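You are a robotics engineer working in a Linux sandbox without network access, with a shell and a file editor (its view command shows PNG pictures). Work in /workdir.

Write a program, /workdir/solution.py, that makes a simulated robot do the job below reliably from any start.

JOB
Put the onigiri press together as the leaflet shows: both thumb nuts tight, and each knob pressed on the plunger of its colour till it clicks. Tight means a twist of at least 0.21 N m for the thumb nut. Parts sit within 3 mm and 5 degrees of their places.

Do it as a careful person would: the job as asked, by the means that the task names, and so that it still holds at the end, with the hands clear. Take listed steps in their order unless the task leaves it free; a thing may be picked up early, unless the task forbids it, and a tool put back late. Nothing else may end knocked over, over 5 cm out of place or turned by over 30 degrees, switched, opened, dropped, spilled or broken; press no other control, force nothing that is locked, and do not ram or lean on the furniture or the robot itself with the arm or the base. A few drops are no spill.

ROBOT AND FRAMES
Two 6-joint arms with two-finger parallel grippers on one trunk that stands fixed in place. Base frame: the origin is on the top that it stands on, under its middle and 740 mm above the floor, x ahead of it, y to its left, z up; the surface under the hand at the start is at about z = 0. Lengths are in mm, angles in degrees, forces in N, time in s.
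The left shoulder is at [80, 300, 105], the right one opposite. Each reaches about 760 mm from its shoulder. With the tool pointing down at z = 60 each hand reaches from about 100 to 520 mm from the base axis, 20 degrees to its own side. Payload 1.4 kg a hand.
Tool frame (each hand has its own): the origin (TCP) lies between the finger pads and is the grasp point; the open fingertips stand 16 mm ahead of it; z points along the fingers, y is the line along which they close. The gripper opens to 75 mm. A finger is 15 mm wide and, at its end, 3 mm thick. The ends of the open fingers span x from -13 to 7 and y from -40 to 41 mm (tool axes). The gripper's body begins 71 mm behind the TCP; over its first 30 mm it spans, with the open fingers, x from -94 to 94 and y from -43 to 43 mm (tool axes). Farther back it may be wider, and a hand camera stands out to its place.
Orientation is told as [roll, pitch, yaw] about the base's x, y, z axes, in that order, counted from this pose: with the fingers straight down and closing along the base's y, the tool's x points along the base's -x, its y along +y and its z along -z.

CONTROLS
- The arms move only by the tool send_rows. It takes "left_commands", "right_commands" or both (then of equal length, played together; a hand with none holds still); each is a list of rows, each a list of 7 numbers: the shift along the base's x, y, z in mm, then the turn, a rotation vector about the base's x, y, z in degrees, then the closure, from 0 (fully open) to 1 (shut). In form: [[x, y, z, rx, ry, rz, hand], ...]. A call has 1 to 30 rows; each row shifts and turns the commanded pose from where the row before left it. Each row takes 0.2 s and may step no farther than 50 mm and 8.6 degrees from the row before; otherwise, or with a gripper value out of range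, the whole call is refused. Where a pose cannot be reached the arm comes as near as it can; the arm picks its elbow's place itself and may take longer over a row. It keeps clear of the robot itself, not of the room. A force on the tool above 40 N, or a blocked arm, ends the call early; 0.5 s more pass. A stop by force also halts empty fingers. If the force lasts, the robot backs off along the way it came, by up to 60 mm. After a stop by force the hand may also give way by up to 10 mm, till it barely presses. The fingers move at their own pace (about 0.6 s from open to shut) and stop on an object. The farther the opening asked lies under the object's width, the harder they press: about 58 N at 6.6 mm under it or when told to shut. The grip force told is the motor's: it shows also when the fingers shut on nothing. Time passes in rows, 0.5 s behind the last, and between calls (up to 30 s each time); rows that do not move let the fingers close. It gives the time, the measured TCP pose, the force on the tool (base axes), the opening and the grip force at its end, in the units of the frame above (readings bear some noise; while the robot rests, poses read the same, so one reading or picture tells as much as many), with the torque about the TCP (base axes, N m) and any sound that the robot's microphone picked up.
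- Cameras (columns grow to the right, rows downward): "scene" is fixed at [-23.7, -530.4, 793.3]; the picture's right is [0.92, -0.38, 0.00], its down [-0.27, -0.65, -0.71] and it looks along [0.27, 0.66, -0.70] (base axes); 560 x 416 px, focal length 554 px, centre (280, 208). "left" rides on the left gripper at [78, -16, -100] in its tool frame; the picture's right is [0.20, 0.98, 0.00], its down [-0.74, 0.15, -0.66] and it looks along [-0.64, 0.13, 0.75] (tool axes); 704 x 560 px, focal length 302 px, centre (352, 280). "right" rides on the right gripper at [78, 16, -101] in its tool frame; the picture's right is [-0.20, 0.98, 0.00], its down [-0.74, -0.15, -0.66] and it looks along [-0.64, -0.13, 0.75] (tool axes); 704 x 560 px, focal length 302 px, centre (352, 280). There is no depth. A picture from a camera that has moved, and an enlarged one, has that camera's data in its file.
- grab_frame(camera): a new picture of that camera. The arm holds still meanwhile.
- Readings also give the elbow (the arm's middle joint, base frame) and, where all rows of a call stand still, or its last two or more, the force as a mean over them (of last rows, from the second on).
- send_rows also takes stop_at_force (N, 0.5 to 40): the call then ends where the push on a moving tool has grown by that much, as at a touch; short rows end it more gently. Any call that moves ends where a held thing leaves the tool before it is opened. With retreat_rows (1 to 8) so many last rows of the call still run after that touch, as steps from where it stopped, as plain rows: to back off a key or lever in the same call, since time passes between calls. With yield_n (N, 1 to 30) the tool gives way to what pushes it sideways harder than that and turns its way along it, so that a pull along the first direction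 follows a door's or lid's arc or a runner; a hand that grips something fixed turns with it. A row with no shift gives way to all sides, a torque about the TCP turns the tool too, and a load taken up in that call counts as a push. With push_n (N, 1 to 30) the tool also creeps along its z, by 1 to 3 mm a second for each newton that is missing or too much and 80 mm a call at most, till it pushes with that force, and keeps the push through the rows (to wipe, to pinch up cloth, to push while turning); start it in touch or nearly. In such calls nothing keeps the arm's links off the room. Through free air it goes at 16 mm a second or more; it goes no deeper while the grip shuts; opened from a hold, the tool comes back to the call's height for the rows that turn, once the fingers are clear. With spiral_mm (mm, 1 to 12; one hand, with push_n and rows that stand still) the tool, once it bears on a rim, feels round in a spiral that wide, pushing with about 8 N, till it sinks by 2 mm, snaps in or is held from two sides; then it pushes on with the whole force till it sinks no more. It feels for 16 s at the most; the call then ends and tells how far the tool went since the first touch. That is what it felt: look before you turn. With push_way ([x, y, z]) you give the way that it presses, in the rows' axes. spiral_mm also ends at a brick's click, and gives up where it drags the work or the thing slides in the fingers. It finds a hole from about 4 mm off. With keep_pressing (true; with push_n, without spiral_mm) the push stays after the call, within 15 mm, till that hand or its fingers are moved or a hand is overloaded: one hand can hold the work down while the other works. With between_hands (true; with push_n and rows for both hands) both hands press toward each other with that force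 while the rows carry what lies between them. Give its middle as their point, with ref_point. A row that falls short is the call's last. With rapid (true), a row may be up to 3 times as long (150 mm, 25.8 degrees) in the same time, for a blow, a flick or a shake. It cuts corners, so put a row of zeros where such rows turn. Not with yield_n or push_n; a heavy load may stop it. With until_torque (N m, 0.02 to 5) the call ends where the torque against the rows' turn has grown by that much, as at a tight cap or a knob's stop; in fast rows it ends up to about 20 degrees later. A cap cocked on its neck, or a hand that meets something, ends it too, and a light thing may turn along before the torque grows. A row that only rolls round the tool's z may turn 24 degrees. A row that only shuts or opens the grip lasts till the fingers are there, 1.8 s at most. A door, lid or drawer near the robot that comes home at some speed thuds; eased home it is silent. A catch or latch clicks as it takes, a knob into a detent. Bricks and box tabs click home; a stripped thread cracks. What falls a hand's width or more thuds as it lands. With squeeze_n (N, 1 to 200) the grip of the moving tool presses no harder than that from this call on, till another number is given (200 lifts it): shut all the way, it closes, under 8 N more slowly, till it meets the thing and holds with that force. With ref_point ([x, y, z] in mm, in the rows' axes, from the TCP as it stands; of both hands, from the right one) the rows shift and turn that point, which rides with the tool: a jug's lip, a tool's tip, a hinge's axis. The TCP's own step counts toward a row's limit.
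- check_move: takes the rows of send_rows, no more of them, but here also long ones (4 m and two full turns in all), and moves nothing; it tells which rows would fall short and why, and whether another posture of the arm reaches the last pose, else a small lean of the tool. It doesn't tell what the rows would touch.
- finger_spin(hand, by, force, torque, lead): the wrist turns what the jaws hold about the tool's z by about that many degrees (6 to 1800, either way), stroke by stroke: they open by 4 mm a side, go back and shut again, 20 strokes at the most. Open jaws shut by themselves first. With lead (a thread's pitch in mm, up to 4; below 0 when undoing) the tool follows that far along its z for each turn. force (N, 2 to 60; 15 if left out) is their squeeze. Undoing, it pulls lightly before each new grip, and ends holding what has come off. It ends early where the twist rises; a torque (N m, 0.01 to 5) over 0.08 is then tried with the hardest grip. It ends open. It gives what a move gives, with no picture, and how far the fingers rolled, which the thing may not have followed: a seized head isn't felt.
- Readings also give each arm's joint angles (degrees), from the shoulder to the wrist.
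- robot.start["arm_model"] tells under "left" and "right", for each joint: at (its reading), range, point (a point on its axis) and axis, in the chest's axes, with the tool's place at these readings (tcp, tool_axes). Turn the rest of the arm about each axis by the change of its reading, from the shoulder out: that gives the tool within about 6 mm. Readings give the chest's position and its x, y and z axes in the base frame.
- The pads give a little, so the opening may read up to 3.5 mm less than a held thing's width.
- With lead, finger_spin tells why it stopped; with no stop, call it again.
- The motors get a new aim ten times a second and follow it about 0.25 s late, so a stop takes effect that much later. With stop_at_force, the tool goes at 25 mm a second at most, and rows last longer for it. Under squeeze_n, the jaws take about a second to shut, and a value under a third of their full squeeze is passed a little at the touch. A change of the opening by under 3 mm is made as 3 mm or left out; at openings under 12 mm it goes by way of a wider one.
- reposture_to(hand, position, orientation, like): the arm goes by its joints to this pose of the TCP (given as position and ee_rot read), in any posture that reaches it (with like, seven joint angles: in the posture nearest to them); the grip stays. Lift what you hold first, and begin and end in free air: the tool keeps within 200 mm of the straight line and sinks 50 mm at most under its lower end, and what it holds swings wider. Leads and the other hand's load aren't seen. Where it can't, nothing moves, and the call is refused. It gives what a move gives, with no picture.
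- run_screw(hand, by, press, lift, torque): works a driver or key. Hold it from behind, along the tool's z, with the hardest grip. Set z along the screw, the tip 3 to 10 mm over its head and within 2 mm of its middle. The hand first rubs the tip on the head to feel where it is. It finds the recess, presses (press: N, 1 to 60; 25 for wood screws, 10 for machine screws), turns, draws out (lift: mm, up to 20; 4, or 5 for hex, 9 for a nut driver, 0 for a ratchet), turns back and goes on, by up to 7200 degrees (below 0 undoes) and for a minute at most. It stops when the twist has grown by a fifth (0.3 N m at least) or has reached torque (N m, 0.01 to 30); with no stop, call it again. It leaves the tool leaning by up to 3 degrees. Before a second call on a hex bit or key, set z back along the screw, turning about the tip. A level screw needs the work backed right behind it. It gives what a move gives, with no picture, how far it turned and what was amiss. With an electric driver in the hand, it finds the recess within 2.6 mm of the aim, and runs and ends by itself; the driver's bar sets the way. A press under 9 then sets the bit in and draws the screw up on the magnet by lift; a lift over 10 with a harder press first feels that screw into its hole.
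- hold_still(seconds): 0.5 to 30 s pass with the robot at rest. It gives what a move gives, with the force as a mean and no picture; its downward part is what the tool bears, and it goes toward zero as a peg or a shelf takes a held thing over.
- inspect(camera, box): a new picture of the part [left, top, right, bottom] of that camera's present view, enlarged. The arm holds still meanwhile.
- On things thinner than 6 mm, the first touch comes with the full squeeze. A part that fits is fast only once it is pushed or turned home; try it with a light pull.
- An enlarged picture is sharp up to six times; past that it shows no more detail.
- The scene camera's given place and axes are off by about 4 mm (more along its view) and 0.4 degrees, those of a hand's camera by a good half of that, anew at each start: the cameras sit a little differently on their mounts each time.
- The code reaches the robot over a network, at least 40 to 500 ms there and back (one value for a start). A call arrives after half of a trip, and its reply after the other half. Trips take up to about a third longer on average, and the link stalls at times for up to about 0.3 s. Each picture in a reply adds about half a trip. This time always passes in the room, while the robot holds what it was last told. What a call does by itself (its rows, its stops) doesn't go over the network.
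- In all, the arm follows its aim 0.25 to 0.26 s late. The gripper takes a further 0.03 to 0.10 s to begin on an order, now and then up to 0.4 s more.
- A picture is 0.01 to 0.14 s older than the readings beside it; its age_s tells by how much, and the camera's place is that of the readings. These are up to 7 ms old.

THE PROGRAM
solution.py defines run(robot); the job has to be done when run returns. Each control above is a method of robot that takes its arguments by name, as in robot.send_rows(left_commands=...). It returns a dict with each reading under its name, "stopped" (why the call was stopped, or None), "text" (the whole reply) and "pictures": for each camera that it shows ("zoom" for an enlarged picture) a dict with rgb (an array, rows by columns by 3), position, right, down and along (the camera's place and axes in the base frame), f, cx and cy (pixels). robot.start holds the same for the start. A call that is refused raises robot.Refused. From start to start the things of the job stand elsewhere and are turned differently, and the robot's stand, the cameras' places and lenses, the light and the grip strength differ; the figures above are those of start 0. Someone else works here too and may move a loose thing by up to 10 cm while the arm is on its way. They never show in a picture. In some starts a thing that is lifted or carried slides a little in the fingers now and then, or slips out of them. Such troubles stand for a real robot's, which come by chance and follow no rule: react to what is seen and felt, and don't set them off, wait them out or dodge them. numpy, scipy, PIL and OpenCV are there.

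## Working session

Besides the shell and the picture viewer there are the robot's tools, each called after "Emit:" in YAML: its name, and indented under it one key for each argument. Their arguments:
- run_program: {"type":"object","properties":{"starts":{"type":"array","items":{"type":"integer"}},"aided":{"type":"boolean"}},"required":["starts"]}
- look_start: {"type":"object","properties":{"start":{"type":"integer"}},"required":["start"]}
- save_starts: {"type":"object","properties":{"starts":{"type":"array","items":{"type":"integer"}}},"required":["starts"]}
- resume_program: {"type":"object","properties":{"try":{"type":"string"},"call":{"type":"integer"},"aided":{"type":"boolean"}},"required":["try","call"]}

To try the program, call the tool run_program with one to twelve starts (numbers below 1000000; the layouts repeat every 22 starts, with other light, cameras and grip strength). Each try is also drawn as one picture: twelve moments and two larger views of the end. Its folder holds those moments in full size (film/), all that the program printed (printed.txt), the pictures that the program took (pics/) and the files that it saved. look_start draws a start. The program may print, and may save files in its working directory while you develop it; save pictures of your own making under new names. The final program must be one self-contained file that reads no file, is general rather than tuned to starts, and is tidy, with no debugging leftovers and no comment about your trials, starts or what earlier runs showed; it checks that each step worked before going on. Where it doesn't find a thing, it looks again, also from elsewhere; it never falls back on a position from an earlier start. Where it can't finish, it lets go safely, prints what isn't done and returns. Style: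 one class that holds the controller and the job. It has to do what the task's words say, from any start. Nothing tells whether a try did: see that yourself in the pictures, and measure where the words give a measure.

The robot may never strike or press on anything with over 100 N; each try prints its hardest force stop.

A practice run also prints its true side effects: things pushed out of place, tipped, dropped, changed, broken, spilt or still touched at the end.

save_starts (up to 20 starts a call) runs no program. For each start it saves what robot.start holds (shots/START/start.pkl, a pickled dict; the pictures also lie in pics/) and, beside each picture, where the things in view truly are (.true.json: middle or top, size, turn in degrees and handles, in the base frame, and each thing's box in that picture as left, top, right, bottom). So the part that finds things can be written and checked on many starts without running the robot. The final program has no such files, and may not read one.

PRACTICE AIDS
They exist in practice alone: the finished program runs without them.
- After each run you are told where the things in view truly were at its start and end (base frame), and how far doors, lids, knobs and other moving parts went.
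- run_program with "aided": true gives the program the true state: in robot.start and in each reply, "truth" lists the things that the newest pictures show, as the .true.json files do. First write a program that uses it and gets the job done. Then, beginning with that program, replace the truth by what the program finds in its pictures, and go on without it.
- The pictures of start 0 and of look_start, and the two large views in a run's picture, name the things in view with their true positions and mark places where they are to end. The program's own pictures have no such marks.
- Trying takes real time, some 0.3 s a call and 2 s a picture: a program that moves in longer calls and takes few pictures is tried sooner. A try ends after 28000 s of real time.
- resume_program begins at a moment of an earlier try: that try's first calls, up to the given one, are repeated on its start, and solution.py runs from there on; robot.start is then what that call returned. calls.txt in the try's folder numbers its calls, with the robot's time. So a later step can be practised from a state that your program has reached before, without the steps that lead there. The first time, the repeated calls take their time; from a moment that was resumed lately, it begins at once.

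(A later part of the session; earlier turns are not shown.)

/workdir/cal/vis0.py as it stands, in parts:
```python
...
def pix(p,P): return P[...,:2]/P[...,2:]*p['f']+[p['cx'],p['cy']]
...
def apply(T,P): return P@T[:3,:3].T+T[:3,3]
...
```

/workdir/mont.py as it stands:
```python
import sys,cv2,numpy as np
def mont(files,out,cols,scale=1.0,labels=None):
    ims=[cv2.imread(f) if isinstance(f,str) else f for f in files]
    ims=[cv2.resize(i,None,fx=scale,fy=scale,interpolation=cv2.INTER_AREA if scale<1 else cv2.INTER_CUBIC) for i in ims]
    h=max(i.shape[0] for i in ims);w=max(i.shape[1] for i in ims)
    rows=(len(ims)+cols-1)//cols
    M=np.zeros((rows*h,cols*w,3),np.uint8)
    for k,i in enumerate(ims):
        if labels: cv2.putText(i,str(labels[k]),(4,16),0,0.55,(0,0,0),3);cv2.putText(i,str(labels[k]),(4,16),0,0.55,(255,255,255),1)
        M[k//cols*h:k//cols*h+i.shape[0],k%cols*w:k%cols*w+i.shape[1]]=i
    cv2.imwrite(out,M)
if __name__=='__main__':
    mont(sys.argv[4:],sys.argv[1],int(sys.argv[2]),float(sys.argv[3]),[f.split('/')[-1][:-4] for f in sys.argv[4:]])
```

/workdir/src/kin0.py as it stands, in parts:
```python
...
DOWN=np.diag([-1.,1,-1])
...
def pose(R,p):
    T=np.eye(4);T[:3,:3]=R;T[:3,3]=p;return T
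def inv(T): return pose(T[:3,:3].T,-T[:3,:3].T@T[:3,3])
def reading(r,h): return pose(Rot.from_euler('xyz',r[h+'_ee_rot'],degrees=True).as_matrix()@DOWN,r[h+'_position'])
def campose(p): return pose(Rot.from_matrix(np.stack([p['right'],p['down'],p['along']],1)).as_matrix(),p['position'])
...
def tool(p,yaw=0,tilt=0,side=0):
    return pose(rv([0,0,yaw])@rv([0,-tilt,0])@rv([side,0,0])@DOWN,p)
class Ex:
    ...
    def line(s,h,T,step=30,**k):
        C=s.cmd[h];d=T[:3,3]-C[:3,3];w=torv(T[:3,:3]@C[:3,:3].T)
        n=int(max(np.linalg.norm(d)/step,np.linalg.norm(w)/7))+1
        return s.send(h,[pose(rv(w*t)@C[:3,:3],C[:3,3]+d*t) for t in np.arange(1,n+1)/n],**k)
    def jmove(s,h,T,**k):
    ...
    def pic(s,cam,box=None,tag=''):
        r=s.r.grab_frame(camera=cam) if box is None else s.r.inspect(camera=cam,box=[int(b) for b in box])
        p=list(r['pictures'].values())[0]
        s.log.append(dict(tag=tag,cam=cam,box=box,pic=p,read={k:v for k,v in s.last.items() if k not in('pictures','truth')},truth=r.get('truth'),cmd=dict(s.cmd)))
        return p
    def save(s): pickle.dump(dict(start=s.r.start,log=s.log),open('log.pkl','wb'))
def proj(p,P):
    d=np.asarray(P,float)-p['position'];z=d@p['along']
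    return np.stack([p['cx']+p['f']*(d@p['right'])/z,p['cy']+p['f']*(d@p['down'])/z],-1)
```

```bash
cd /workdir; cut -c1-125 runs/010_start8/out.txt | sed 's/degrees//; s/(1 is at the shoulder)//' | awk 'NR<4 || $1==22 || ($1==60 && $3==0)'; python3 - <<'E'
import pickle,cv2
from mont import mont
L=pickle.load(open('runs/010_start8/log.pkl','rb'))['log']
ims=[]
for i in(0,3,6,1):
    im=cv2.resize(L[i]['pic']['rgb'][160:500,60:660,::-1].copy(),None,fx=1.5,fy=1.5,interpolation=cv2.INTER_CUBIC)
    for u in range(100,660,50): im[::6,int((u-60)*1.5)]=(255,0,0);cv2.putText(im,str(u),(int((u-60)*1.5),12),0,.4,(255,0,0))
    for v in range(200,500,50): im[int((v-160)*1.5),::6]=(255,0,0);cv2.putText(im,str(v),(0,int((v-160)*1.5)),0,.4,(255,0,0))
    ims.append(im)
mont(ims,'v/a.png',2)
E
```

```text
75.0 0.0 75.0
38.0 0.0 38.0
0.0 40.0 0.0
22 0 -25 ok to 110 [  0   3 137  65  90   0] (row 2: the arm would meet the robot's body; short by 16.0 mm and 0.0 degre
22 0 -10 ok to 160 [  0  -6 138  59  90   0] (row 2: the arm would meet the robot's body; short by 12.0 mm and 0.0 degre
22 0 0 ok to 160 [  0 -18 143  54  90   0] (row 2: the arm would meet the robot's body; short by 34.0 mm and 0.0 degre
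22 0 15 ok to None [  0 -27 148  44  90   0] (row 2: the arm would meet the robot's body; short by 34.0 mm and 0.0 degre
22 45 -25 ok to 65 [-29  -7 146  65  83  15] h
22 45 -10 ok to 80 [-24 -26 151  64  86  21] (row 2: the arm would meet the robot's body; short by 18.0 mm and 0.0 degre
22 45 0 ok to 110 [-14 -30 150  60  90  31] (row 2: the arm would meet the robot's body; short by 3.0 mm and 0.0 degree
22 45 15 ok to 130 [  0 -41 153  57 101  44] (row 2: the arm would meet the robot's body; short by 4.0 mm and 0.0 degree
22 90 -25 ok to 110 [-49 -13 150  63  74  38] (row 2: the arm would meet the robot's body; short by 11.0 mm and 0.0 degre
22 90 -10 ok to 130 [-33 -26 151  61  82  56] (row 2: the arm would meet the robot's body; short by 4.0 mm and 0.0 degree
22 90 0 ok to 130 [-22 -34 152  62  90  68] (row 2: the arm would meet the robot's body; short by 7.0 mm and 0.0 degree
22 90 15 ok to 130 [  0 -37 152  65 105  90] (row 2: the arm would meet the robot's body; short by 8.0 mm and 0.0 degree
22 -90 -25 ok to 110 [ 49 -13 150  63 106 -38] (row 2: the arm would meet the robot's body; short by 8.0 mm and 0.0 degree
22 -90 -10 ok to 110 [ 37 -30 153  63  98 -52] (row 2: the arm would meet the robot's body; short by 14.0 mm and 0.0 degre
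22 -90 0 ok to 130 [ 22 -34 152  62  90 -68] (row 2: the arm would meet the robot's body; short by 4.0 mm and 0.0 degree
22 -90 15 ok to 130 [  0 -37 152  65  75 -90] (row 2: the arm would meet the robot's body; short by 7.0 mm and 0.0 degree
60 0 0 ok to 160 [  0 -21 136  64  90   0] (row 2: the arm would meet the robot's body; short by 17.0 mm and 0.0 degre
60 45 0 ok to 110 [-14 -32 142  70  90  31] (row 2: the arm would meet the robot's body; short by 3.0 mm and 0.0 degree
60 90 0 ok to 130 [-22 -35 144  72  90  68] (row 2: the arm would meet the robot's body; short by 4.0 mm and 0.0 degree
60 -90 0 ok to 110 [ 25 -39 145  74  90 -65] (row 2: the arm would meet the robot's body; short by 16.0 mm and 0.0 degre
```

View /workdir/v/a.png

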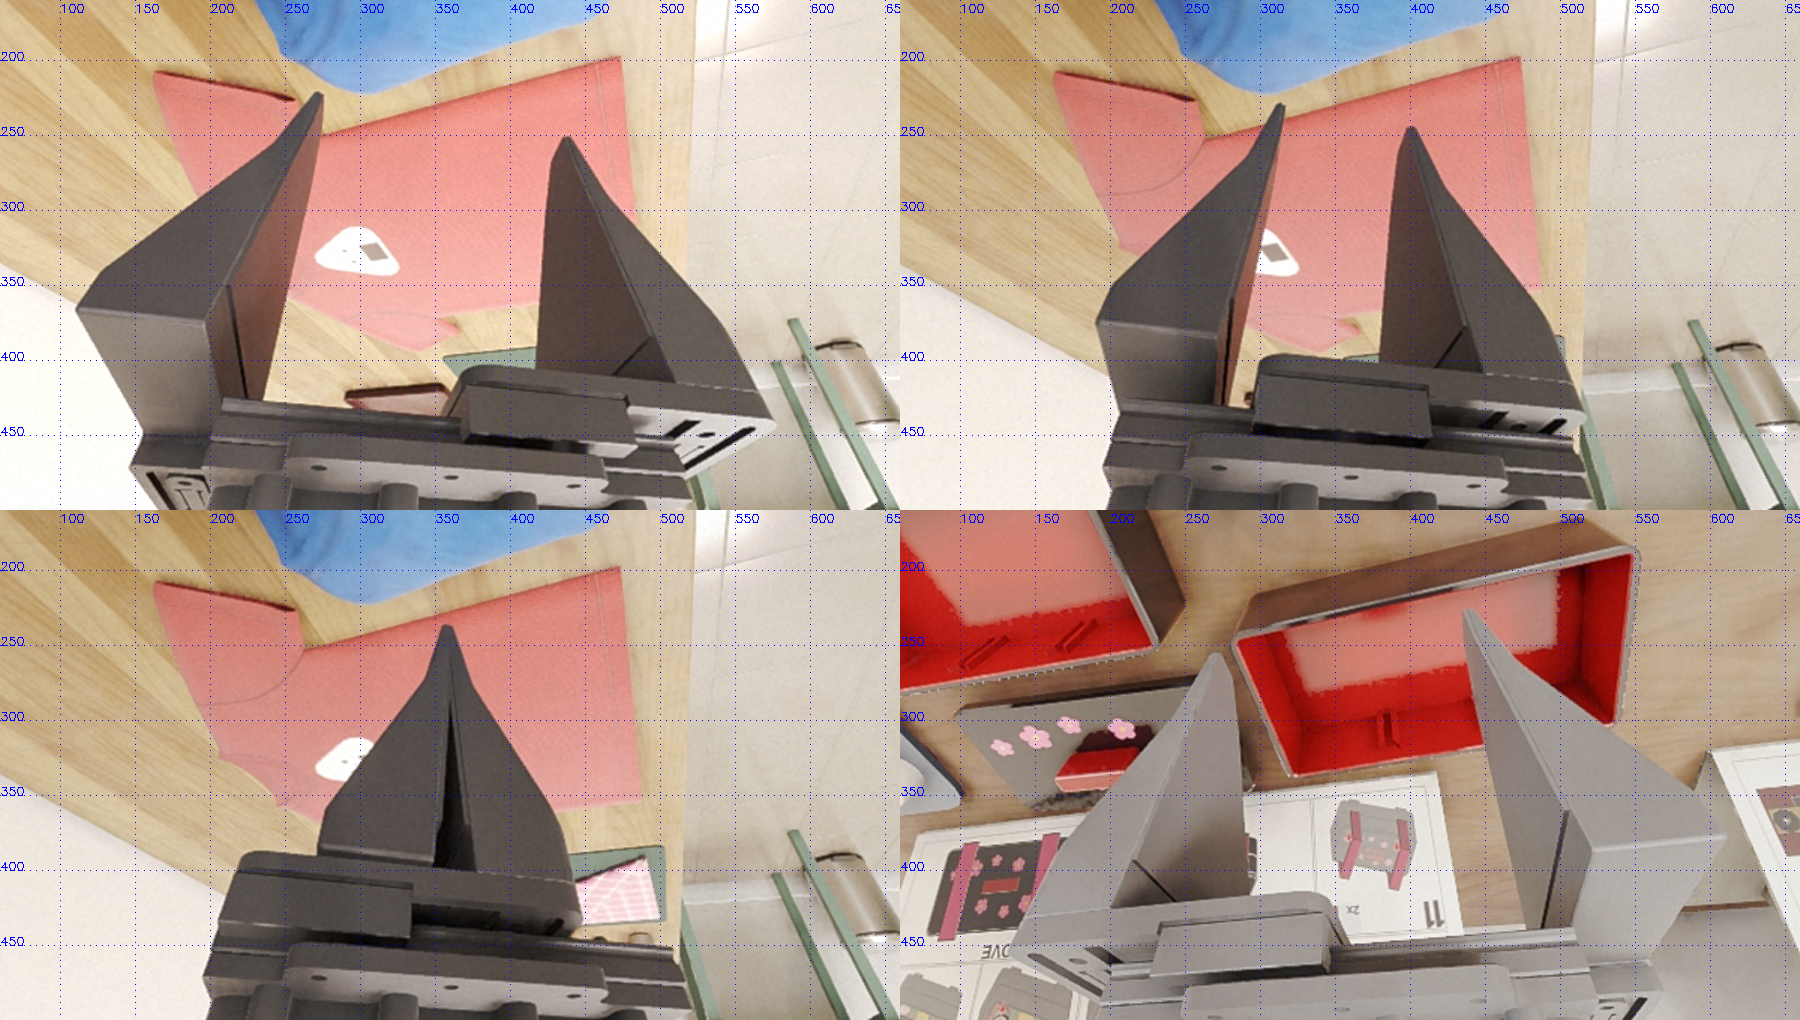

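```bash
cd /workdir; cat > cal/c3.py <<'E'
from c1 import *
from scipy.optimize import least_squares
L=pickle.load(open('runs/010_start8/log.pkl','rb'))['log']
p=L[0]['pic'];M=reading(L[0]['read'],'left');X=inv(M)@campose(p);print(np.round(X,4))
def tri(obs,s):
    f=lambda P:np.concatenate([pix(p,apply(inv(X),P+[0,s*o/2,0]))-uv for o,uv in zip((75,38,0),obs) if uv is not None])
    r=least_squares(f,np.zeros(3));return np.round(r.x,1),round(np.abs(r.fun).max(),1)
for n,s,o in[('tip',-1,[(272,221),(315,229),(357,237)]),('outc',-1,[(111,366),(191,373),None]),('inc',-1,[(198,372),(271,379),(350,395)]),('bend',-1,[(128,340),(203,353),(274,360)]),('notch',-1,[(212,350),(281,357),None]),
  ('tipB',1,[(437,251),(401,244),(360,237)]),('bendB',1,[(543,378),(488,368),(433,360)]),('outB',1,[(577,442),(512,437),(445,435)]),('inB',1,[(427,268),(391,262),None]),('rackB',1,[(372,404),(298,396),(221,387)])]:print(n,*tri(o,s))
E
python3 cal/c3.py; python3 - <<'E'
import sys;sys.path.insert(0,'cal')
from c1 import *
# side views of the gripper rectified on to tool planes
L=pickle.load(open('runs/008_start22/log.pkl','rb'))['log'];ims=[]
L2=pickle.load(open('runs/008_start44/log.pkl','rb'))['log']
for e,y in((L[0],-37.5),(L[0],37.5),(L2[0],-37.5)):
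    p=e['pic'];M=reading(e['read'],'left');g=np.arange(-130,110,.4);h=np.arange(-190,40,.4);X,Z=np.meshgrid(g,h)
    uv=proj(p,apply(M,np.stack([X,0*X+y,Z],-1))).astype(np.float32);im=cv2.remap(p['rgb'][...,::-1].copy(),uv-.5,None,cv2.INTER_CUBIC)
    for k in range(-120,110,20): im[::5,int((k+130)/.4)]=(255,0,0);cv2.putText(im,str(k),(int((k+130)/.4),10),0,.35,(255,0,0))
    for k in range(-180,40,20): im[int((k+190)/.4),::5]=(255,0,0);cv2.putText(im,str(k),(0,int((k+190)/.4)),0,.35,(255,0,0))
    ims.append(im)
mont(ims,'v/a.png',3)
E
```

```text
[[ 2.038000e-01 -7.383000e-01 -6.430000e-01  7.801180e+01]
 [ 9.790000e-01  1.542000e-01  1.333000e-01 -1.586660e+01]
 [ 7.000000e-04 -6.567000e-01  7.542000e-01 -1.002195e+02]
 [ 0.000000e+00  0.000000e+00  0.000000e+00  1.000000e+00]]
tip [ 6.2  1.4 14.2] 0.5
outc [  3.5 -22.8 -58.5] 0.8
inc [  6.9  -2.  -60.2] 4.9
bend [  3.9 -22.4 -51.8] 2.3
notch [  3.7  -1.7 -50.9] 0.6
tipB [ 4.5  3.3 16.9] 0.9
bendB [  5.7  24.  -47.3] 2.6
outB [  5.9  22.9 -68.1] 3.1
inB [-6.   1.9 16.2] 0.0
rackB [  5.6 -33.2 -62.5] 1.3
```

View /workdir/v/a.png

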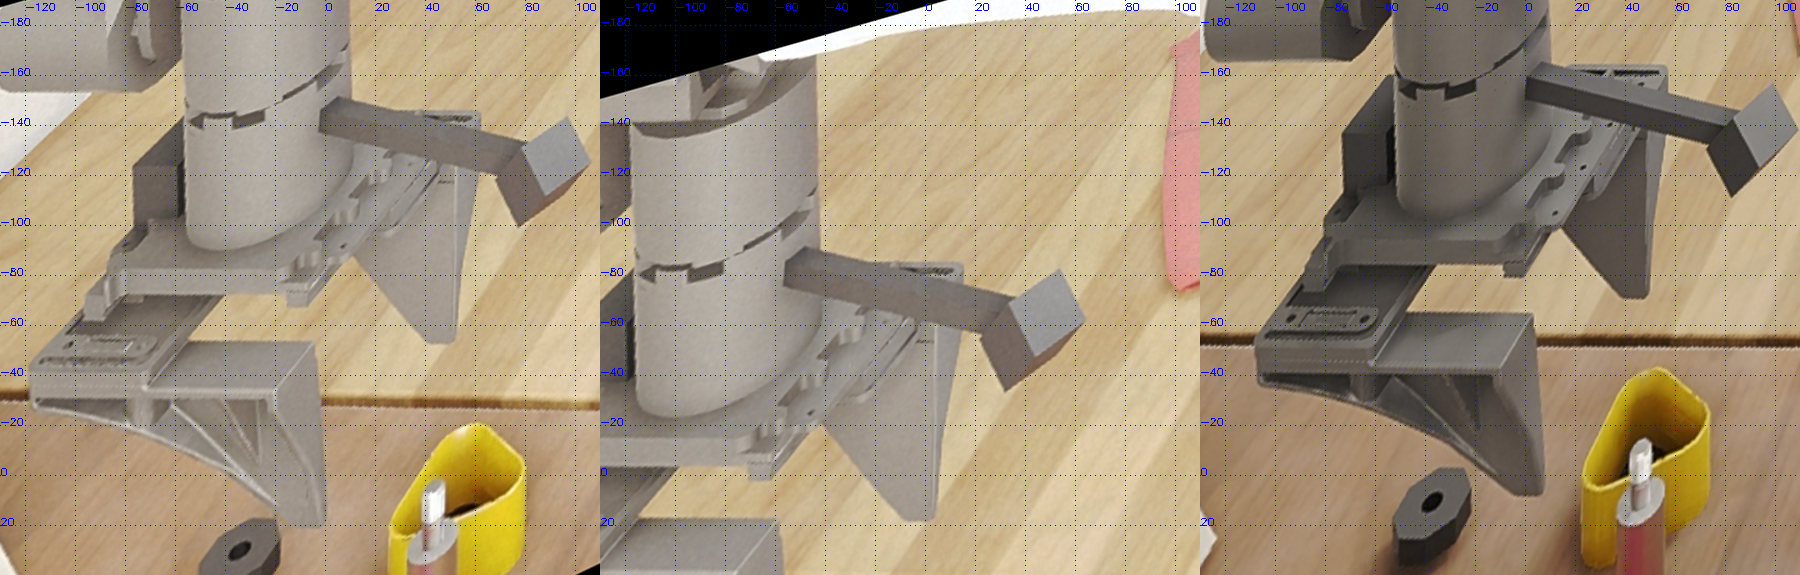

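```bash
cd /workdir
cat > src/e5.py <<'E'
def run(robot):
    x=Ex(robot);h='left'
    x.line('right',pose(DOWN,[370,-297,150]));x.line('right',tool([260,-420,160],-30))
    p=x.cmd[h][:3,3];x.line(h,pose(DOWN,[p[0]-15,p[1]-10,146]))
    for r,z,tilt,az in[(165,168,0,55),(165,168,0,5),(165,168,0,-45),(165,168,0,-90),(340,200,14,-65),(340,200,14,-30),(340,200,14,5),(340,200,14,40)]:
        x.jmove(h,tool([60+r*np.cos(np.radians(az)),300+r*np.sin(np.radians(az)),z],az,tilt))
        x.pic(h,None,'full')
        if az==-90: x.pic('scene',None,'scene')
    x.save()
E
cat src/kin0.py src/e5.py > solution.py
```

```text
(no output)
```

Emit:
run_program:
  starts: [1,3,5,6,7,11,13,16,18,19,21,24]
  aided: true

```text
start 1: the program ran to its end; ended at 23 s after 20 calls; force stops 0; side effects: none; picture: runs/011_start1/film.png
truly, at the start (base frame, mm): onigiri press base middle [256.0, 129.0, 57.0], turned -94.0 degrees; mould plate middle [404.0, 135.0, 9.0], turned -88.0 degrees; heart ring middle [110.0, 169.0, 18.0], turned 117.0 degrees; heart plunger middle [163.0, -55.0, 45.0], turned 8.0 degrees; triangle ring middle [93.0, 37.0, 18.0], turned 11.0 degrees; triangle plunger middle [296.0, -105.0, 45.0], turned 114.0 degrees; round ring middle [429.0, -131.0, 18.0], turned 81.0 degrees; round plunger middle [398.0, -35.0, 45.0], turned 71.0 degrees; guide bar middle [489.0, 144.0, 6.0], turned 91.0 degrees; pink knob middle [282.0, 338.0, 15.0], turned 60.0 degrees; yellow knob middle [160.0, 252.0, 15.0], turned -112.0 degrees; green knob middle [170.0, 311.0, 15.0], turned 162.0 degrees; thumb nut middle [351.0, 325.0, 9.0], turned 0.0 degrees; thumb nut middle [454.0, 333.0, 9.0], turned 32.0 degrees; upper bento tier middle [405.0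, -265.0, 26.0], turned -87.0 degrees; green divider middle [270.0, -285.0, 25.0], turned -90.0 degrees
truly, at the end (base frame, mm): onigiri press base middle [256.0, 129.0, 57.0], turned -94.0 degrees; mould plate middle [404.0, 135.0, 9.0], turned -88.0 degrees; heart ring middle [110.0, 169.0, 18.0], turned 117.0 degrees; heart plunger middle [163.0, -55.0, 45.0], turned 8.0 degrees; triangle ring middle [93.0, 37.0, 18.0], turned 11.0 degrees; triangle plunger middle [296.0, -105.0, 45.0], turned 114.0 degrees; round ring middle [429.0, -131.0, 18.0], turned 81.0 degrees; round plunger middle [398.0, -35.0, 45.0], turned 71.0 degrees; guide bar middle [489.0, 144.0, 6.0], turned 91.0 degrees; pink knob middle [282.0, 338.0, 15.0], turned 60.0 degrees; yellow knob middle [160.0, 252.0, 15.0], turned -112.0 degrees; green knob middle [170.0, 311.0, 15.0], turned 162.0 degrees; thumb nut middle [351.0, 325.0, 9.0], turned 0.0 degrees; thumb nut middle [454.0, 333.0, 9.0], turned 32.0 degrees; pink band middle [190.0, -440.0, 50.0], turned -90.0 degrees; bento box middle [320.0, -475.0, 23.0], turned -90.0 degrees

start 3: the program ran to its end; ended at 23 s after 20 calls; force stops 0; side effects: none; picture: runs/011_start3/film.png
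truly, at the start (base frame, mm): onigiri press base middle [326.0, 270.0, 57.0], turned -91.0 degrees; mould plate middle [420.0, 260.0, 9.0], turned -89.0 degrees; heart ring middle [345.0, 483.0, 18.0], turned 91.0 degrees; heart plunger middle [185.0, 194.0, 45.0], turned -44.0 degrees; triangle ring middle [232.0, 308.0, 18.0], turned -101.0 degrees; triangle plunger middle [246.0, 1.0, 45.0], turned -25.0 degrees; round ring middle [151.0, 97.0, 18.0], turned -132.0 degrees; round plunger middle [455.0, 94.0, 45.0], turned -86.0 degrees; guide bar middle [527.0, 230.0, 6.0], turned -95.0 degrees; pink knob middle [212.0, 381.0, 15.0], turned 165.0 degrees; yellow knob middle [420.0, 447.0, 15.0], turned 8.0 degrees; green knob middle [145.0, 297.0, 15.0], turned 121.0 degrees; thumb nut middle [470.0, 396.0, 9.0], turned -95.0 degrees; folded blue t-shirt middle [205.0, 659.0, 30.0], turned -89.0 degrees; folded blue t-shirt middle [211.0, 665.0, 10.0], turned -91.0 degrees; bento box middle [370.0, -325.0, 23.0], turned -90.0 degrees
truly, at the end (base frame, mm): onigiri press base middle [326.0, 270.0, 57.0], turned -91.0 degrees; mould plate middle [420.0, 260.0, 9.0], turned -89.0 degrees; heart ring middle [345.0, 483.0, 18.0], turned 91.0 degrees; heart plunger middle [185.0, 194.0, 45.0], turned -44.0 degrees; triangle ring middle [232.0, 308.0, 18.0], turned -101.0 degrees; triangle plunger middle [246.0, 1.0, 45.0], turned -25.0 degrees; round ring middle [151.0, 97.0, 18.0], turned -132.0 degrees; round plunger middle [455.0, 94.0, 45.0], turned -86.0 degrees; guide bar middle [527.0, 230.0, 6.0], turned -95.0 degrees; pink knob middle [212.0, 381.0, 15.0], turned 165.0 degrees; yellow knob middle [420.0, 447.0, 15.0], turned 8.0 degrees; green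 knob middle [145.0, 297.0, 15.0], turned 121.0 degrees; thumb nut middle [470.0, 396.0, 9.0], turned -95.0 degrees; pink band middle [240.0, -290.0, 50.0], turned -90.0 degrees; bento box middle [370.0, -325.0, 23.0], turned -90.0 degrees; folded blue t-shirt middle [205.0, 659.0, 30.0], turned -89.0 degrees

start 5: the program ran to its end; ended at 25 s after 20 calls; force stops 0; side effects: none; picture: runs/011_start5/film.png
truly, at the start (base frame, mm): onigiri press base middle [364.0, 183.0, 57.0], turned -90.0 degrees; mould plate middle [465.0, 170.0, 9.0], turned -88.0 degrees; heart ring middle [187.0, 376.0, 18.0], turned 123.0 degrees; heart plunger middle [105.0, 135.0, 45.0], turned 74.0 degrees; triangle ring middle [101.0, 58.0, 18.0], turned 153.0 degrees; triangle plunger middle [253.0, 5.0, 45.0], turned -172.0 degrees; round ring middle [212.0, 185.0, 18.0], turned -95.0 degrees; round plunger middle [186.0, -77.0, 45.0], turned -74.0 degrees; guide bar middle [534.0, 145.0, 6.0], turned -89.0 degrees; pink knob middle [266.0, 109.0, 15.0], turned 69.0 degrees; yellow knob middle [375.0, 359.0, 15.0], turned -156.0 degrees; green knob middle [229.0, 274.0, 15.0], turned 94.0 degrees; thumb nut middle [509.0, 396.0, 9.0], turned -7.0 degrees; thumb nut middle [519.0, 315.0, 9.0], turned 105.0 degrees; green divider middle [320.0, -275.0, 25.0], turned -90.0 degrees; green divider middle [320.0, -235.0, 25.0], turned -90.0 degrees
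truly, at the end (base frame, mm): onigiri press base middle [364.0, 183.0, 57.0], turned -90.0 degrees; mould plate middle [465.0, 170.0, 9.0], turned -88.0 degrees; heart ring middle [187.0, 376.0, 18.0], turned 123.0 degrees; heart plunger middle [105.0, 135.0, 45.0], turned 74.0 degrees; triangle ring middle [101.0, 58.0, 18.0], turned 153.0 degrees; triangle plunger middle [253.0, 5.0, 45.0], turned -172.0 degrees; round ring middle [212.0, 185.0, 18.0], turned -95.0 degrees; round plunger middle [186.0, -77.0, 45.0], turned -74.0 degrees; guide bar middle [534.0, 145.0, 6.0], turned -89.0 degrees; pink knob middle [266.0, 109.0, 15.0], turned 69.0 degrees; yellow knob middle [375.0, 359.0, 15.0], turned -156.0 degrees; green knob middle [229.0, 274.0, 15.0], turned 94.0 degrees; thumb nut middle [509.0, 396.0, 9.0], turned -7.0 degrees; thumb nut middle [519.0, 315.0, 9.0], turned 105.0 degrees; pink band middle [240.0, -390.0, 50.0], turned -90.0 degrees; bento box middle [370.0, -425.0, 23.0], turned -90.0 degrees

start 6: the program ran to its end; ended at 23 s after 20 calls; force stops 0; side effects: none; picture: runs/011_start6/film.png
truly, at the start (base frame, mm): onigiri press base middle [357.0, 344.0, 57.0], turned -97.0 degrees; mould plate middle [469.0, 393.0, 9.0], turned -93.0 degrees; heart ring middle [150.0, 489.0, 18.0], turned -68.0 degrees; heart plunger middle [298.0, 132.0, 45.0], turned -120.0 degrees; triangle ring middle [216.0, 292.0, 18.0], turned -127.0 degrees; triangle plunger middle [499.0, 134.0, 45.0], turned -119.0 degrees; round ring middle [148.0, 140.0, 18.0], turned -59.0 degrees; round plunger middle [240.0, 410.0, 45.0], turned 170.0 degrees; guide bar middle [540.0, 370.0, 6.0], turned -91.0 degrees; pink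 knob middle [69.0, 564.0, 15.0], turned 20.0 degrees; yellow knob middle [244.0, 568.0, 15.0], turned -159.0 degrees; green knob middle [179.0, 410.0, 15.0], turned -150.0 degrees; thumb nut middle [425.0, 611.0, 9.0], turned -179.0 degrees; thumb nut middle [320.0, 563.0, 9.0], turned -126.0 degrees; bento box middle [370.0, -225.0, 23.0], turned -90.0 degrees; folded blue t-shirt middle [205.0, 759.0, 30.0], turned -89.0 degrees
truly, at the end (base frame, mm): onigiri press base middle [357.0, 344.0, 57.0], turned -97.0 degrees; mould plate middle [469.0, 393.0, 9.0], turned -93.0 degrees; heart ring middle [150.0, 489.0, 18.0], turned -68.0 degrees; heart plunger middle [298.0, 132.0, 45.0], turned -120.0 degrees; triangle ring middle [216.0, 292.0, 18.0], turned -127.0 degrees; triangle plunger middle [499.0, 134.0, 45.0], turned -119.0 degrees; round ring middle [148.0, 140.0, 18.0], turned -59.0 degrees; round plunger middle [240.0, 410.0, 45.0], turned 170.0 degrees; guide bar middle [540.0, 370.0, 6.0], turned -91.0 degrees; pink knob middle [69.0, 564.0, 15.0], turned 20.0 degrees; yellow knob middle [244.0, 568.0, 15.0], turned -159.0 degrees; green knob middle [179.0, 410.0, 15.0], turned -150.0 degrees; thumb nut middle [425.0, 611.0, 9.0], turned -179.0 degrees; thumb nut middle [320.0, 563.0, 9.0], turned -126.0 degrees; bento box middle [370.0, -225.0, 23.0], turned -90.0 degrees; folded blue t-shirt middle [205.0, 759.0, 30.0], turned -89.0 degrees

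start 7: the program ran to its end; ended at 30 s after 20 calls; force stops 0; side effects: none; picture: runs/011_start7/film.png
truly, at the start (base frame, mm): onigiri press base middle [367.0, 207.0, 57.0], turned -91.0 degrees; mould plate middle [467.0, 215.0, 9.0], turned -87.0 degrees; heart ring middle [247.0, 211.0, 18.0], turned -47.0 degrees; heart plunger middle [325.0, -35.0, 45.0], turned 144.0 degrees; triangle ring middle [243.0, 314.0, 18.0], turned 28.0 degrees; triangle plunger middle [113.0, 41.0, 45.0], turned -55.0 degrees; round ring middle [232.0, 43.0, 18.0], turned -149.0 degrees; round plunger middle [416.0, -22.0, 45.0], turned 173.0 degrees; guide bar middle [534.0, 220.0, 6.0], turned -89.0 degrees; pink knob middle [289.0, 389.0, 15.0], turned -176.0 degrees; yellow knob middle [76.0, 111.0, 15.0], turned 20.0 degrees; thumb nut middle [387.0, 407.0, 9.0], turned -104.0 degrees; thumb nut middle [165.0, 279.0, 9.0], turned 60.0 degrees; bento box middle [370.0, -375.0, 23.0], turned -90.0 degrees; green divider middle [320.0, -225.0, 25.0], turned -90.0 degrees; green divider middle [320.0, -185.0, 25.0], turned -90.0 degrees
truly, at the end (base frame, mm): onigiri press base middle [367.0, 207.0, 57.0], turned -91.0 degrees; mould plate middle [467.0, 215.0, 9.0], turned -87.0 degrees; heart plunger middle [325.0, -35.0, 45.0], turned 144.0 degrees; triangle ring middle [243.0, 314.0, 18.0], turned 28.0 degrees; triangle plunger middle [113.0, 41.0, 45.0], turned -55.0 degrees; round ring middle [232.0, 43.0, 18.0], turned -149.0 degrees; round plunger middle [416.0, -22.0, 45.0], turned 173.0 degrees; guide bar middle [534.0, 220.0, 6.0], turned -89.0 degrees; pink knob middle [289.0, 389.0, 15.0], turned -176.0 degrees; yellow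 knob middle [76.0, 111.0, 15.0], turned 20.0 degrees; thumb nut middle [387.0, 407.0, 9.0], turned -104.0 degrees; thumb nut middle [165.0, 279.0, 9.0], turned 60.0 degrees; pink band middle [240.0, -340.0, 50.0], turned -90.0 degrees; bento box middle [370.0, -375.0, 23.0], turned -90.0 degrees; folded blue t-shirt middle [205.0, 609.0, 30.0], turned -89.0 degrees; green divider middle [320.0, -225.0, 25.0], turned -90.0 degrees

start 11: the program ran to its end; ended at 21 s after 20 calls; force stops 0; side effects: none; picture: runs/011_start11/film.png
truly, at the start (base frame, mm): onigiri press base middle [360.0, 513.0, 57.0], turned -89.0 degrees; mould plate middle [467.0, 475.0, 9.0], turned -88.0 degrees; heart ring middle [233.0, 554.0, 18.0], turned -172.0 degrees; heart plunger middle [280.0, 212.0, 45.0], turned -177.0 degrees; triangle ring middle [158.0, 382.0, 18.0], turned -144.0 degrees; triangle plunger middle [197.0, 291.0, 45.0], turned -38.0 degrees; round ring middle [372.0, 227.0, 18.0], turned -85.0 degrees; round plunger middle [449.0, 293.0, 45.0], turned -163.0 degrees; guide bar middle [540.0, 470.0, 6.0], turned -91.0 degrees; pink knob middle [198.0, 637.0, 15.0], turned 158.0 degrees; yellow knob middle [248.0, 446.0, 15.0], turned -29.0 degrees; green knob middle [505.0, 641.0, 15.0], turned 178.0 degrees; thumb nut middle [60.0, 514.0, 9.0], turned -156.0 degrees; thumb nut middle [361.0, 696.0, 9.0], turned 90.0 degrees; bento box middle [370.0, -125.0, 23.0], turned -90.0 degrees; bento lid middle [500.0, -125.0, 20.0], turned -92.0 degrees
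truly, at the end (base frame, mm): onigiri press base middle [360.0, 513.0, 57.0], turned -89.0 degrees; mould plate middle [467.0, 475.0, 9.0], turned -88.0 degrees; heart ring middle [233.0, 554.0, 18.0], turned -172.0 degrees; heart plunger middle [280.0, 212.0, 45.0], turned -177.0 degrees; triangle ring middle [158.0, 382.0, 18.0], turned -144.0 degrees; triangle plunger middle [197.0, 291.0, 45.0], turned -38.0 degrees; round ring middle [372.0, 227.0, 18.0], turned -85.0 degrees; round plunger middle [449.0, 293.0, 45.0], turned -163.0 degrees; guide bar middle [540.0, 470.0, 6.0], turned -91.0 degrees; pink knob middle [198.0, 637.0, 15.0], turned 158.0 degrees; yellow knob middle [248.0, 446.0, 15.0], turned -29.0 degrees; green knob middle [505.0, 641.0, 15.0], turned 178.0 degrees; thumb nut middle [60.0, 514.0, 9.0], turned -156.0 degrees; thumb nut middle [361.0, 696.0, 9.0], turned 90.0 degrees; bento box middle [370.0, -125.0, 23.0], turned -90.0 degrees; press leaflet middle [669.0, 470.0, 133.0], turned -90.0 degrees

start 13: the program ran to its end; ended at 25 s after 20 calls; force stops 0; side effects: none; picture: runs/011_start13/film.png
truly, at the start (base frame, mm): onigiri press base middle [358.0, 347.0, 57.0], turned -87.0 degrees; mould plate middle [468.0, 369.0, 9.0], turned -85.0 degrees; heart ring middle [158.0, 155.0, 18.0], turned 66.0 degrees; heart plunger middle [482.0, 170.0, 45.0], turned -121.0 degrees; triangle ring middle [249.0, 419.0, 18.0], turned -123.0 degrees; triangle plunger middle [153.0, 343.0, 45.0], turned 114.0 degrees; round ring middle [118.0, 428.0, 18.0], turned 26.0 degrees; round plunger middle [267.0, 293.0, 45.0], turned -167.0 degrees; guide bar middle [540.0, 370.0, 6.0], turned -91.0 degrees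; pink knob middle [153.0, 244.0, 15.0], turned -94.0 degrees; yellow knob middle [216.0, 522.0, 15.0], turned 95.0 degrees; green knob middle [325.0, 574.0, 15.0], turned 155.0 degrees; thumb nut middle [150.0, 580.0, 9.0], turned -143.0 degrees; thumb nut middle [452.0, 575.0, 9.0], turned 44.0 degrees; bento box middle [370.0, -225.0, 23.0], turned -90.0 degrees; folded blue t-shirt middle [205.0, 759.0, 30.0], turned -89.0 degrees
truly, at the end (base frame, mm): onigiri press base middle [358.0, 347.0, 57.0], turned -87.0 degrees; mould plate middle [468.0, 369.0, 9.0], turned -85.0 degrees; heart ring middle [158.0, 155.0, 18.0], turned 66.0 degrees; heart plunger middle [482.0, 170.0, 45.0], turned -121.0 degrees; triangle ring middle [249.0, 419.0, 18.0], turned -123.0 degrees; triangle plunger middle [153.0, 343.0, 45.0], turned 114.0 degrees; round plunger middle [267.0, 293.0, 45.0], turned -167.0 degrees; guide bar middle [540.0, 370.0, 6.0], turned -91.0 degrees; pink knob middle [153.0, 244.0, 15.0], turned -94.0 degrees; yellow knob middle [216.0, 522.0, 15.0], turned 95.0 degrees; green knob middle [325.0, 574.0, 15.0], turned 155.0 degrees; thumb nut middle [150.0, 580.0, 9.0], turned -143.0 degrees; thumb nut middle [452.0, 575.0, 9.0], turned 44.0 degrees; bento box middle [370.0, -225.0, 23.0], turned -90.0 degrees; folded blue t-shirt middle [205.0, 759.0, 30.0], turned -89.0 degrees; folded blue t-shirt middle [211.0, 765.0, 10.0], turned -91.0 degrees

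start 16: the program ran to its end; ended at 22 s after 20 calls; force stops 0; side effects: none; picture: runs/011_start16/film.png
truly, at the start (base frame, mm): onigiri press base middle [350.0, 170.0, 57.0], turned -90.0 degrees; mould plate middle [473.0, 30.0, 9.0], turned 88.0 degrees; heart ring middle [353.0, -65.0, 18.0], turned 103.0 degrees; heart plunger middle [225.0, 259.0, 45.0], turned -34.0 degrees; triangle ring middle [171.0, 172.0, 18.0], turned 160.0 degrees; triangle plunger middle [191.0, -160.0, 45.0], turned -149.0 degrees; round ring middle [179.0, -43.0, 18.0], turned 35.0 degrees; round plunger middle [222.0, 69.0, 45.0], turned -122.0 degrees; guide bar middle [540.0, 170.0, 6.0], turned -91.0 degrees; pink knob middle [456.0, 319.0, 15.0], turned 78.0 degrees; yellow knob middle [325.0, 366.0, 15.0], turned 55.0 degrees; green knob middle [252.0, 337.0, 15.0], turned -51.0 degrees; thumb nut middle [273.0, 130.0, 9.0], turned -93.0 degrees; thumb nut middle [140.0, 291.0, 9.0], turned -178.0 degrees; green divider middle [320.0, -275.0, 25.0], turned -90.0 degrees; green divider middle [320.0, -235.0, 25.0], turned -90.0 degrees
truly, at the end (base frame, mm): onigiri press base middle [350.0, 170.0, 57.0], turned -90.0 degrees; mould plate middle [473.0, 30.0, 9.0], turned 88.0 degrees; heart ring middle [353.0, -65.0, 18.0], turned 103.0 degrees; heart plunger middle [225.0, 259.0, 45.0], turned -34.0 degrees; triangle ring middle [171.0, 172.0, 18.0], turned 160.0 degrees; triangle plunger middle [191.0, -160.0, 45.0], turned -149.0 degrees; round ring middle [179.0, -43.0, 18.0], turned 35.0 degrees; round plunger middle [222.0, 69.0, 45.0], turned -122.0 degrees; guide bar middle [540.0, 170.0, 6.0], turned -91.0 degrees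; pink knob middle [456.0, 319.0, 15.0], turned 78.0 degrees; yellow knob middle [325.0, 366.0, 15.0], turned 55.0 degrees; green knob middle [252.0, 337.0, 15.0], turned -51.0 degrees; thumb nut middle [273.0, 130.0, 9.0], turned -93.0 degrees; thumb nut middle [140.0, 291.0, 9.0], turned -178.0 degrees; pink band middle [240.0, -390.0, 50.0], turned -90.0 degrees; bento box middle [370.0, -425.0, 23.0], turned -90.0 degrees

start 18: the program ran to its end; ended at 24 s after 20 calls; force stops 0; side effects: none; picture: runs/011_start18/film.png
truly, at the start (base frame, mm): onigiri press base middle [317.0, 346.0, 57.0], turned -86.0 degrees; mould plate middle [457.0, 300.0, 9.0], turned 92.0 degrees; heart ring middle [169.0, 326.0, 18.0], turned -129.0 degrees; heart plunger middle [124.0, 121.0, 45.0], turned -87.0 degrees; triangle ring middle [316.0, 556.0, 18.0], turned 56.0 degrees; triangle plunger middle [217.0, 218.0, 45.0], turned -105.0 degrees; round ring middle [275.0, 119.0, 18.0], turned -81.0 degrees; round plunger middle [418.0, 146.0, 45.0], turned 142.0 degrees; guide bar middle [540.0, 370.0, 6.0], turned -91.0 degrees; pink knob middle [460.0, 499.0, 15.0], turned 90.0 degrees; yellow knob middle [171.0, 456.0, 15.0], turned 29.0 degrees; green knob middle [245.0, 598.0, 15.0], turned 167.0 degrees; thumb nut middle [201.0, 531.0, 9.0], turned -135.0 degrees; thumb nut middle [438.0, 584.0, 9.0], turned -136.0 degrees; bento box middle [370.0, -225.0, 23.0], turned -90.0 degrees; bento lid middle [500.0, -225.0, 20.0], turned -92.0 degrees
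truly, at the end (base frame, mm): onigiri press base middle [317.0, 346.0, 57.0], turned -86.0 degrees; mould plate middle [457.0, 300.0, 9.0], turned 92.0 degrees; heart ring middle [169.0, 326.0, 18.0], turned -129.0 degrees; triangle ring middle [316.0, 556.0, 18.0], turned 56.0 degrees; triangle plunger middle [217.0, 218.0, 45.0], turned -105.0 degrees; round ring middle [275.0, 119.0, 18.0], turned -81.0 degrees; round plunger middle [418.0, 146.0, 45.0], turned 142.0 degrees; guide bar middle [540.0, 370.0, 6.0], turned -91.0 degrees; pink knob middle [460.0, 499.0, 15.0], turned 90.0 degrees; yellow knob middle [171.0, 456.0, 15.0], turned 29.0 degrees; green knob middle [245.0, 598.0, 15.0], turned 167.0 degrees; thumb nut middle [201.0, 531.0, 9.0], turned -135.0 degrees; thumb nut middle [438.0, 584.0, 9.0], turned -136.0 degrees; pink band middle [240.0, -190.0, 50.0], turned -90.0 degrees; bento box middle [370.0, -225.0, 23.0], turned -90.0 degrees; folded blue t-shirt middle [205.0, 759.0, 30.0], turned -89.0 degrees

start 19: the program ran to its end; ended at 26 s after 20 calls; force stops 0; side effects: none; picture: runs/011_start19/film.png
truly, at the start (base frame, mm): onigiri press base middle [360.0, 195.0, 57.0], turned -87.0 degrees; mould plate middle [467.0, 95.0, 9.0], turned -89.0 degrees; heart ring middle [115.0, 70.0, 18.0], turned 164.0 degrees; heart plunger middle [217.0, 62.0, 45.0], turned 156.0 degrees; triangle ring middle [135.0, 214.0, 18.0], turned -161.0 degrees; triangle plunger middle [380.0, -15.0, 45.0], turned -137.0 degrees; round ring middle [190.0, -70.0, 18.0], turned 151.0 degrees; round plunger middle [298.0, -81.0, 45.0], turned 80.0 degrees; guide bar middle [535.0, 188.0, 6.0], turned -91.0 degrees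; pink knob middle [201.0, 385.0, 15.0], turned -27.0 degrees; yellow knob middle [506.0, 373.0, 15.0], turned -125.0 degrees; green knob middle [199.0, 318.0, 15.0], turned -169.0 degrees; thumb nut middle [394.0, 389.0, 9.0], turned 132.0 degrees; thumb nut middle [465.0, 312.0, 9.0], turned -144.0 degrees; green divider middle [320.0, -275.0, 25.0], turned -90.0 degrees; green divider middle [320.0, -235.0, 25.0], turned -90.0 degrees
truly, at the end (base frame, mm): onigiri press base middle [360.0, 195.0, 57.0], turned -87.0 degrees; mould plate middle [467.0, 95.0, 9.0], turned -89.0 degrees; heart ring middle [115.0, 70.0, 18.0], turned 164.0 degrees; heart plunger middle [217.0, 62.0, 45.0], turned 156.0 degrees; triangle ring middle [135.0, 214.0, 18.0], turned -161.0 degrees; round ring middle [190.0, -70.0, 18.0], turned 151.0 degrees; guide bar middle [535.0, 188.0, 6.0], turned -91.0 degrees; pink knob middle [201.0, 385.0, 15.0], turned -27.0 degrees; yellow knob middle [506.0, 373.0, 15.0], turned -125.0 degrees; green knob middle [199.0, 318.0, 15.0], turned -169.0 degrees; thumb nut middle [394.0, 389.0, 9.0], turned 132.0 degrees; thumb nut middle [465.0, 312.0, 9.0], turned -144.0 degrees; pink band middle [240.0, -390.0, 50.0], turned -90.0 degrees; bento box middle [370.0, -425.0, 23.0], turned -90.0 degrees; green divider middle [320.0, -275.0, 25.0], turned -90.0 degrees; folded blue t-shirt middle [205.0, 559.0, 30.0], turned -89.0 degrees

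start 21: the program ran to its end; ended at 22 s after 20 calls; force stops 0; side effects: none; picture: runs/011_start21/film.png
truly, at the start (base frame, mm): onigiri press base middle [367.0, 483.0, 57.0], turned -91.0 degrees; mould plate middle [467.0, 501.0, 9.0], turned -92.0 degrees; heart ring middle [243.0, 537.0, 18.0], turned -7.0 degrees; heart plunger middle [261.0, 635.0, 45.0], turned 150.0 degrees; triangle ring middle [210.0, 329.0, 18.0], turned 101.0 degrees; triangle plunger middle [416.0, 265.0, 45.0], turned 108.0 degrees; round ring middle [327.0, 237.0, 18.0], turned 83.0 degrees; round plunger middle [127.0, 367.0, 45.0], turned 99.0 degrees; guide bar middle [540.0, 470.0, 6.0], turned -91.0 degrees; pink knob middle [112.0, 525.0, 15.0], turned 33.0 degrees; yellow knob middle [493.0, 670.0, 15.0], turned 62.0 degrees; green knob middle [414.0, 670.0, 15.0], turned -129.0 degrees; thumb nut middle [258.0, 420.0, 9.0], turned -171.0 degrees; thumb nut middle [91.0, 660.0, 9.0], turned 164.0 degrees; bento box middle [370.0, -125.0, 23.0], turned -90.0 degrees; bento lid middle [500.0, -125.0, 20.0], turned -92.0 degrees
truly, at the end (base frame, mm): onigiri press base middle [367.0, 483.0, 57.0], turned -91.0 degrees; mould plate middle [467.0, 501.0, 9.0], turned -92.0 degrees; heart ring middle [243.0, 537.0, 18.0], turned -7.0 degrees; heart plunger middle [261.0, 635.0, 45.0], turned 150.0 degrees; triangle ring middle [210.0, 329.0, 18.0], turned 101.0 degrees; round ring middle [327.0, 237.0, 18.0], turned 83.0 degrees; round plunger middle [127.0, 367.0, 45.0], turned 99.0 degrees; guide bar middle [540.0, 470.0, 6.0], turned -91.0 degrees; pink knob middle [112.0, 525.0, 15.0], turned 33.0 degrees; yellow knob middle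 [493.0, 670.0, 15.0], turned 62.0 degrees; green knob middle [414.0, 670.0, 15.0], turned -129.0 degrees; thumb nut middle [258.0, 420.0, 9.0], turned -171.0 degrees; thumb nut middle [91.0, 660.0, 9.0], turned 164.0 degrees; pink band middle [240.0, -90.0, 50.0], turned -90.0 degrees; bento box middle [370.0, -125.0, 23.0], turned -90.0 degrees; press leaflet middle [669.0, 470.0, 133.0], turned -90.0 degrees

start 24: the program ran to its end; ended at 22 s after 20 calls; force stops 0; side effects: none; picture: runs/011_start24/film.png
truly, at the start (base frame, mm): onigiri press base middle [283.0, 172.0, 57.0], turned -90.0 degrees; mould plate middle [395.0, 146.0, 9.0], turned -84.0 degrees; heart ring middle [94.0, -11.0, 18.0], turned 75.0 degrees; heart plunger middle [323.0, -74.0, 45.0], turned -158.0 degrees; triangle ring middle [152.0, 191.0, 18.0], turned 71.0 degrees; triangle plunger middle [169.0, 66.0, 45.0], turned -72.0 degrees; round ring middle [223.0, -79.0, 18.0], turned -136.0 degrees; round plunger middle [373.0, -2.0, 45.0], turned -19.0 degrees; guide bar middle [473.0, 80.0, 6.0], turned -91.0 degrees; pink knob middle [378.0, 398.0, 15.0], turned 65.0 degrees; yellow knob middle [227.0, 375.0, 15.0], turned 119.0 degrees; green knob middle [194.0, 280.0, 15.0], turned 102.0 degrees; thumb nut middle [474.0, 397.0, 9.0], turned 18.0 degrees; thumb nut middle [413.0, 333.0, 9.0], turned -44.0 degrees; upper bento tier middle [405.0, -215.0, 26.0], turned -87.0 degrees; green divider middle [270.0, -275.0, 25.0], turned -90.0 degrees
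truly, at the end (base frame, mm): onigiri press base middle [283.0, 172.0, 57.0], turned -90.0 degrees; mould plate middle [395.0, 146.0, 9.0], turned -84.0 degrees; heart ring middle [94.0, -11.0, 18.0], turned 75.0 degrees; triangle ring middle [152.0, 191.0, 18.0], turned 71.0 degrees; triangle plunger middle [169.0, 66.0, 45.0], turned -72.0 degrees; round ring middle [223.0, -79.0, 18.0], turned -136.0 degrees; round plunger middle [373.0, -2.0, 45.0], turned -19.0 degrees; guide bar middle [473.0, 80.0, 6.0], turned -91.0 degrees; pink knob middle [378.0, 398.0, 15.0], turned 65.0 degrees; yellow knob middle [227.0, 375.0, 15.0], turned 119.0 degrees; green knob middle [194.0, 280.0, 15.0], turned 102.0 degrees; thumb nut middle [474.0, 397.0, 9.0], turned 18.0 degrees; thumb nut middle [413.0, 333.0, 9.0], turned -44.0 degrees; pink band middle [190.0, -390.0, 50.0], turned -90.0 degrees; bento box middle [320.0, -425.0, 23.0], turned -90.0 degrees; green divider middle [270.0, -275.0, 25.0], turned -90.0 degrees
```

```bash
cd /workdir
python3 - <<'E'
import pickle,cv2
from mont import mont
ims=[];lab=[]
for s in(1,3,5,6,7,11,13,16,18,19,21,24):
    L=[e for e in pickle.load(open(f'runs/011_start{s}/log.pkl','rb'))['log'] if e['tag']=='full']
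    for i in ((2,5) if s in(1,5,7,16,19,24) else (1,6)): ims.append(L[i]['pic']['rgb'][:440,:,::-1].copy());lab.append(f'{s}/{i}')
    for e in L:
        for t in e['truth']:
            if 'leaf' in t['name'] and s in (11,1,24):print(s,t)
mont(ims,'v/a.png',4,.68,lab)
E
```

```text
11 {'name': 'press leaflet', 'centre': [669.0, 470.0, 133.0], 'size': [420.0, 193.0, 265.0], 'yaw': -90.0, 'tilt': 0, 'foot_top_z': [0.0, 265.0]}
11 {'name': 'press leaflet', 'centre': [669.0, 470.0, 133.0], 'size': [420.0, 193.0, 265.0], 'yaw': -90.0, 'tilt': 0, 'foot_top_z': [0.0, 265.0]}
```

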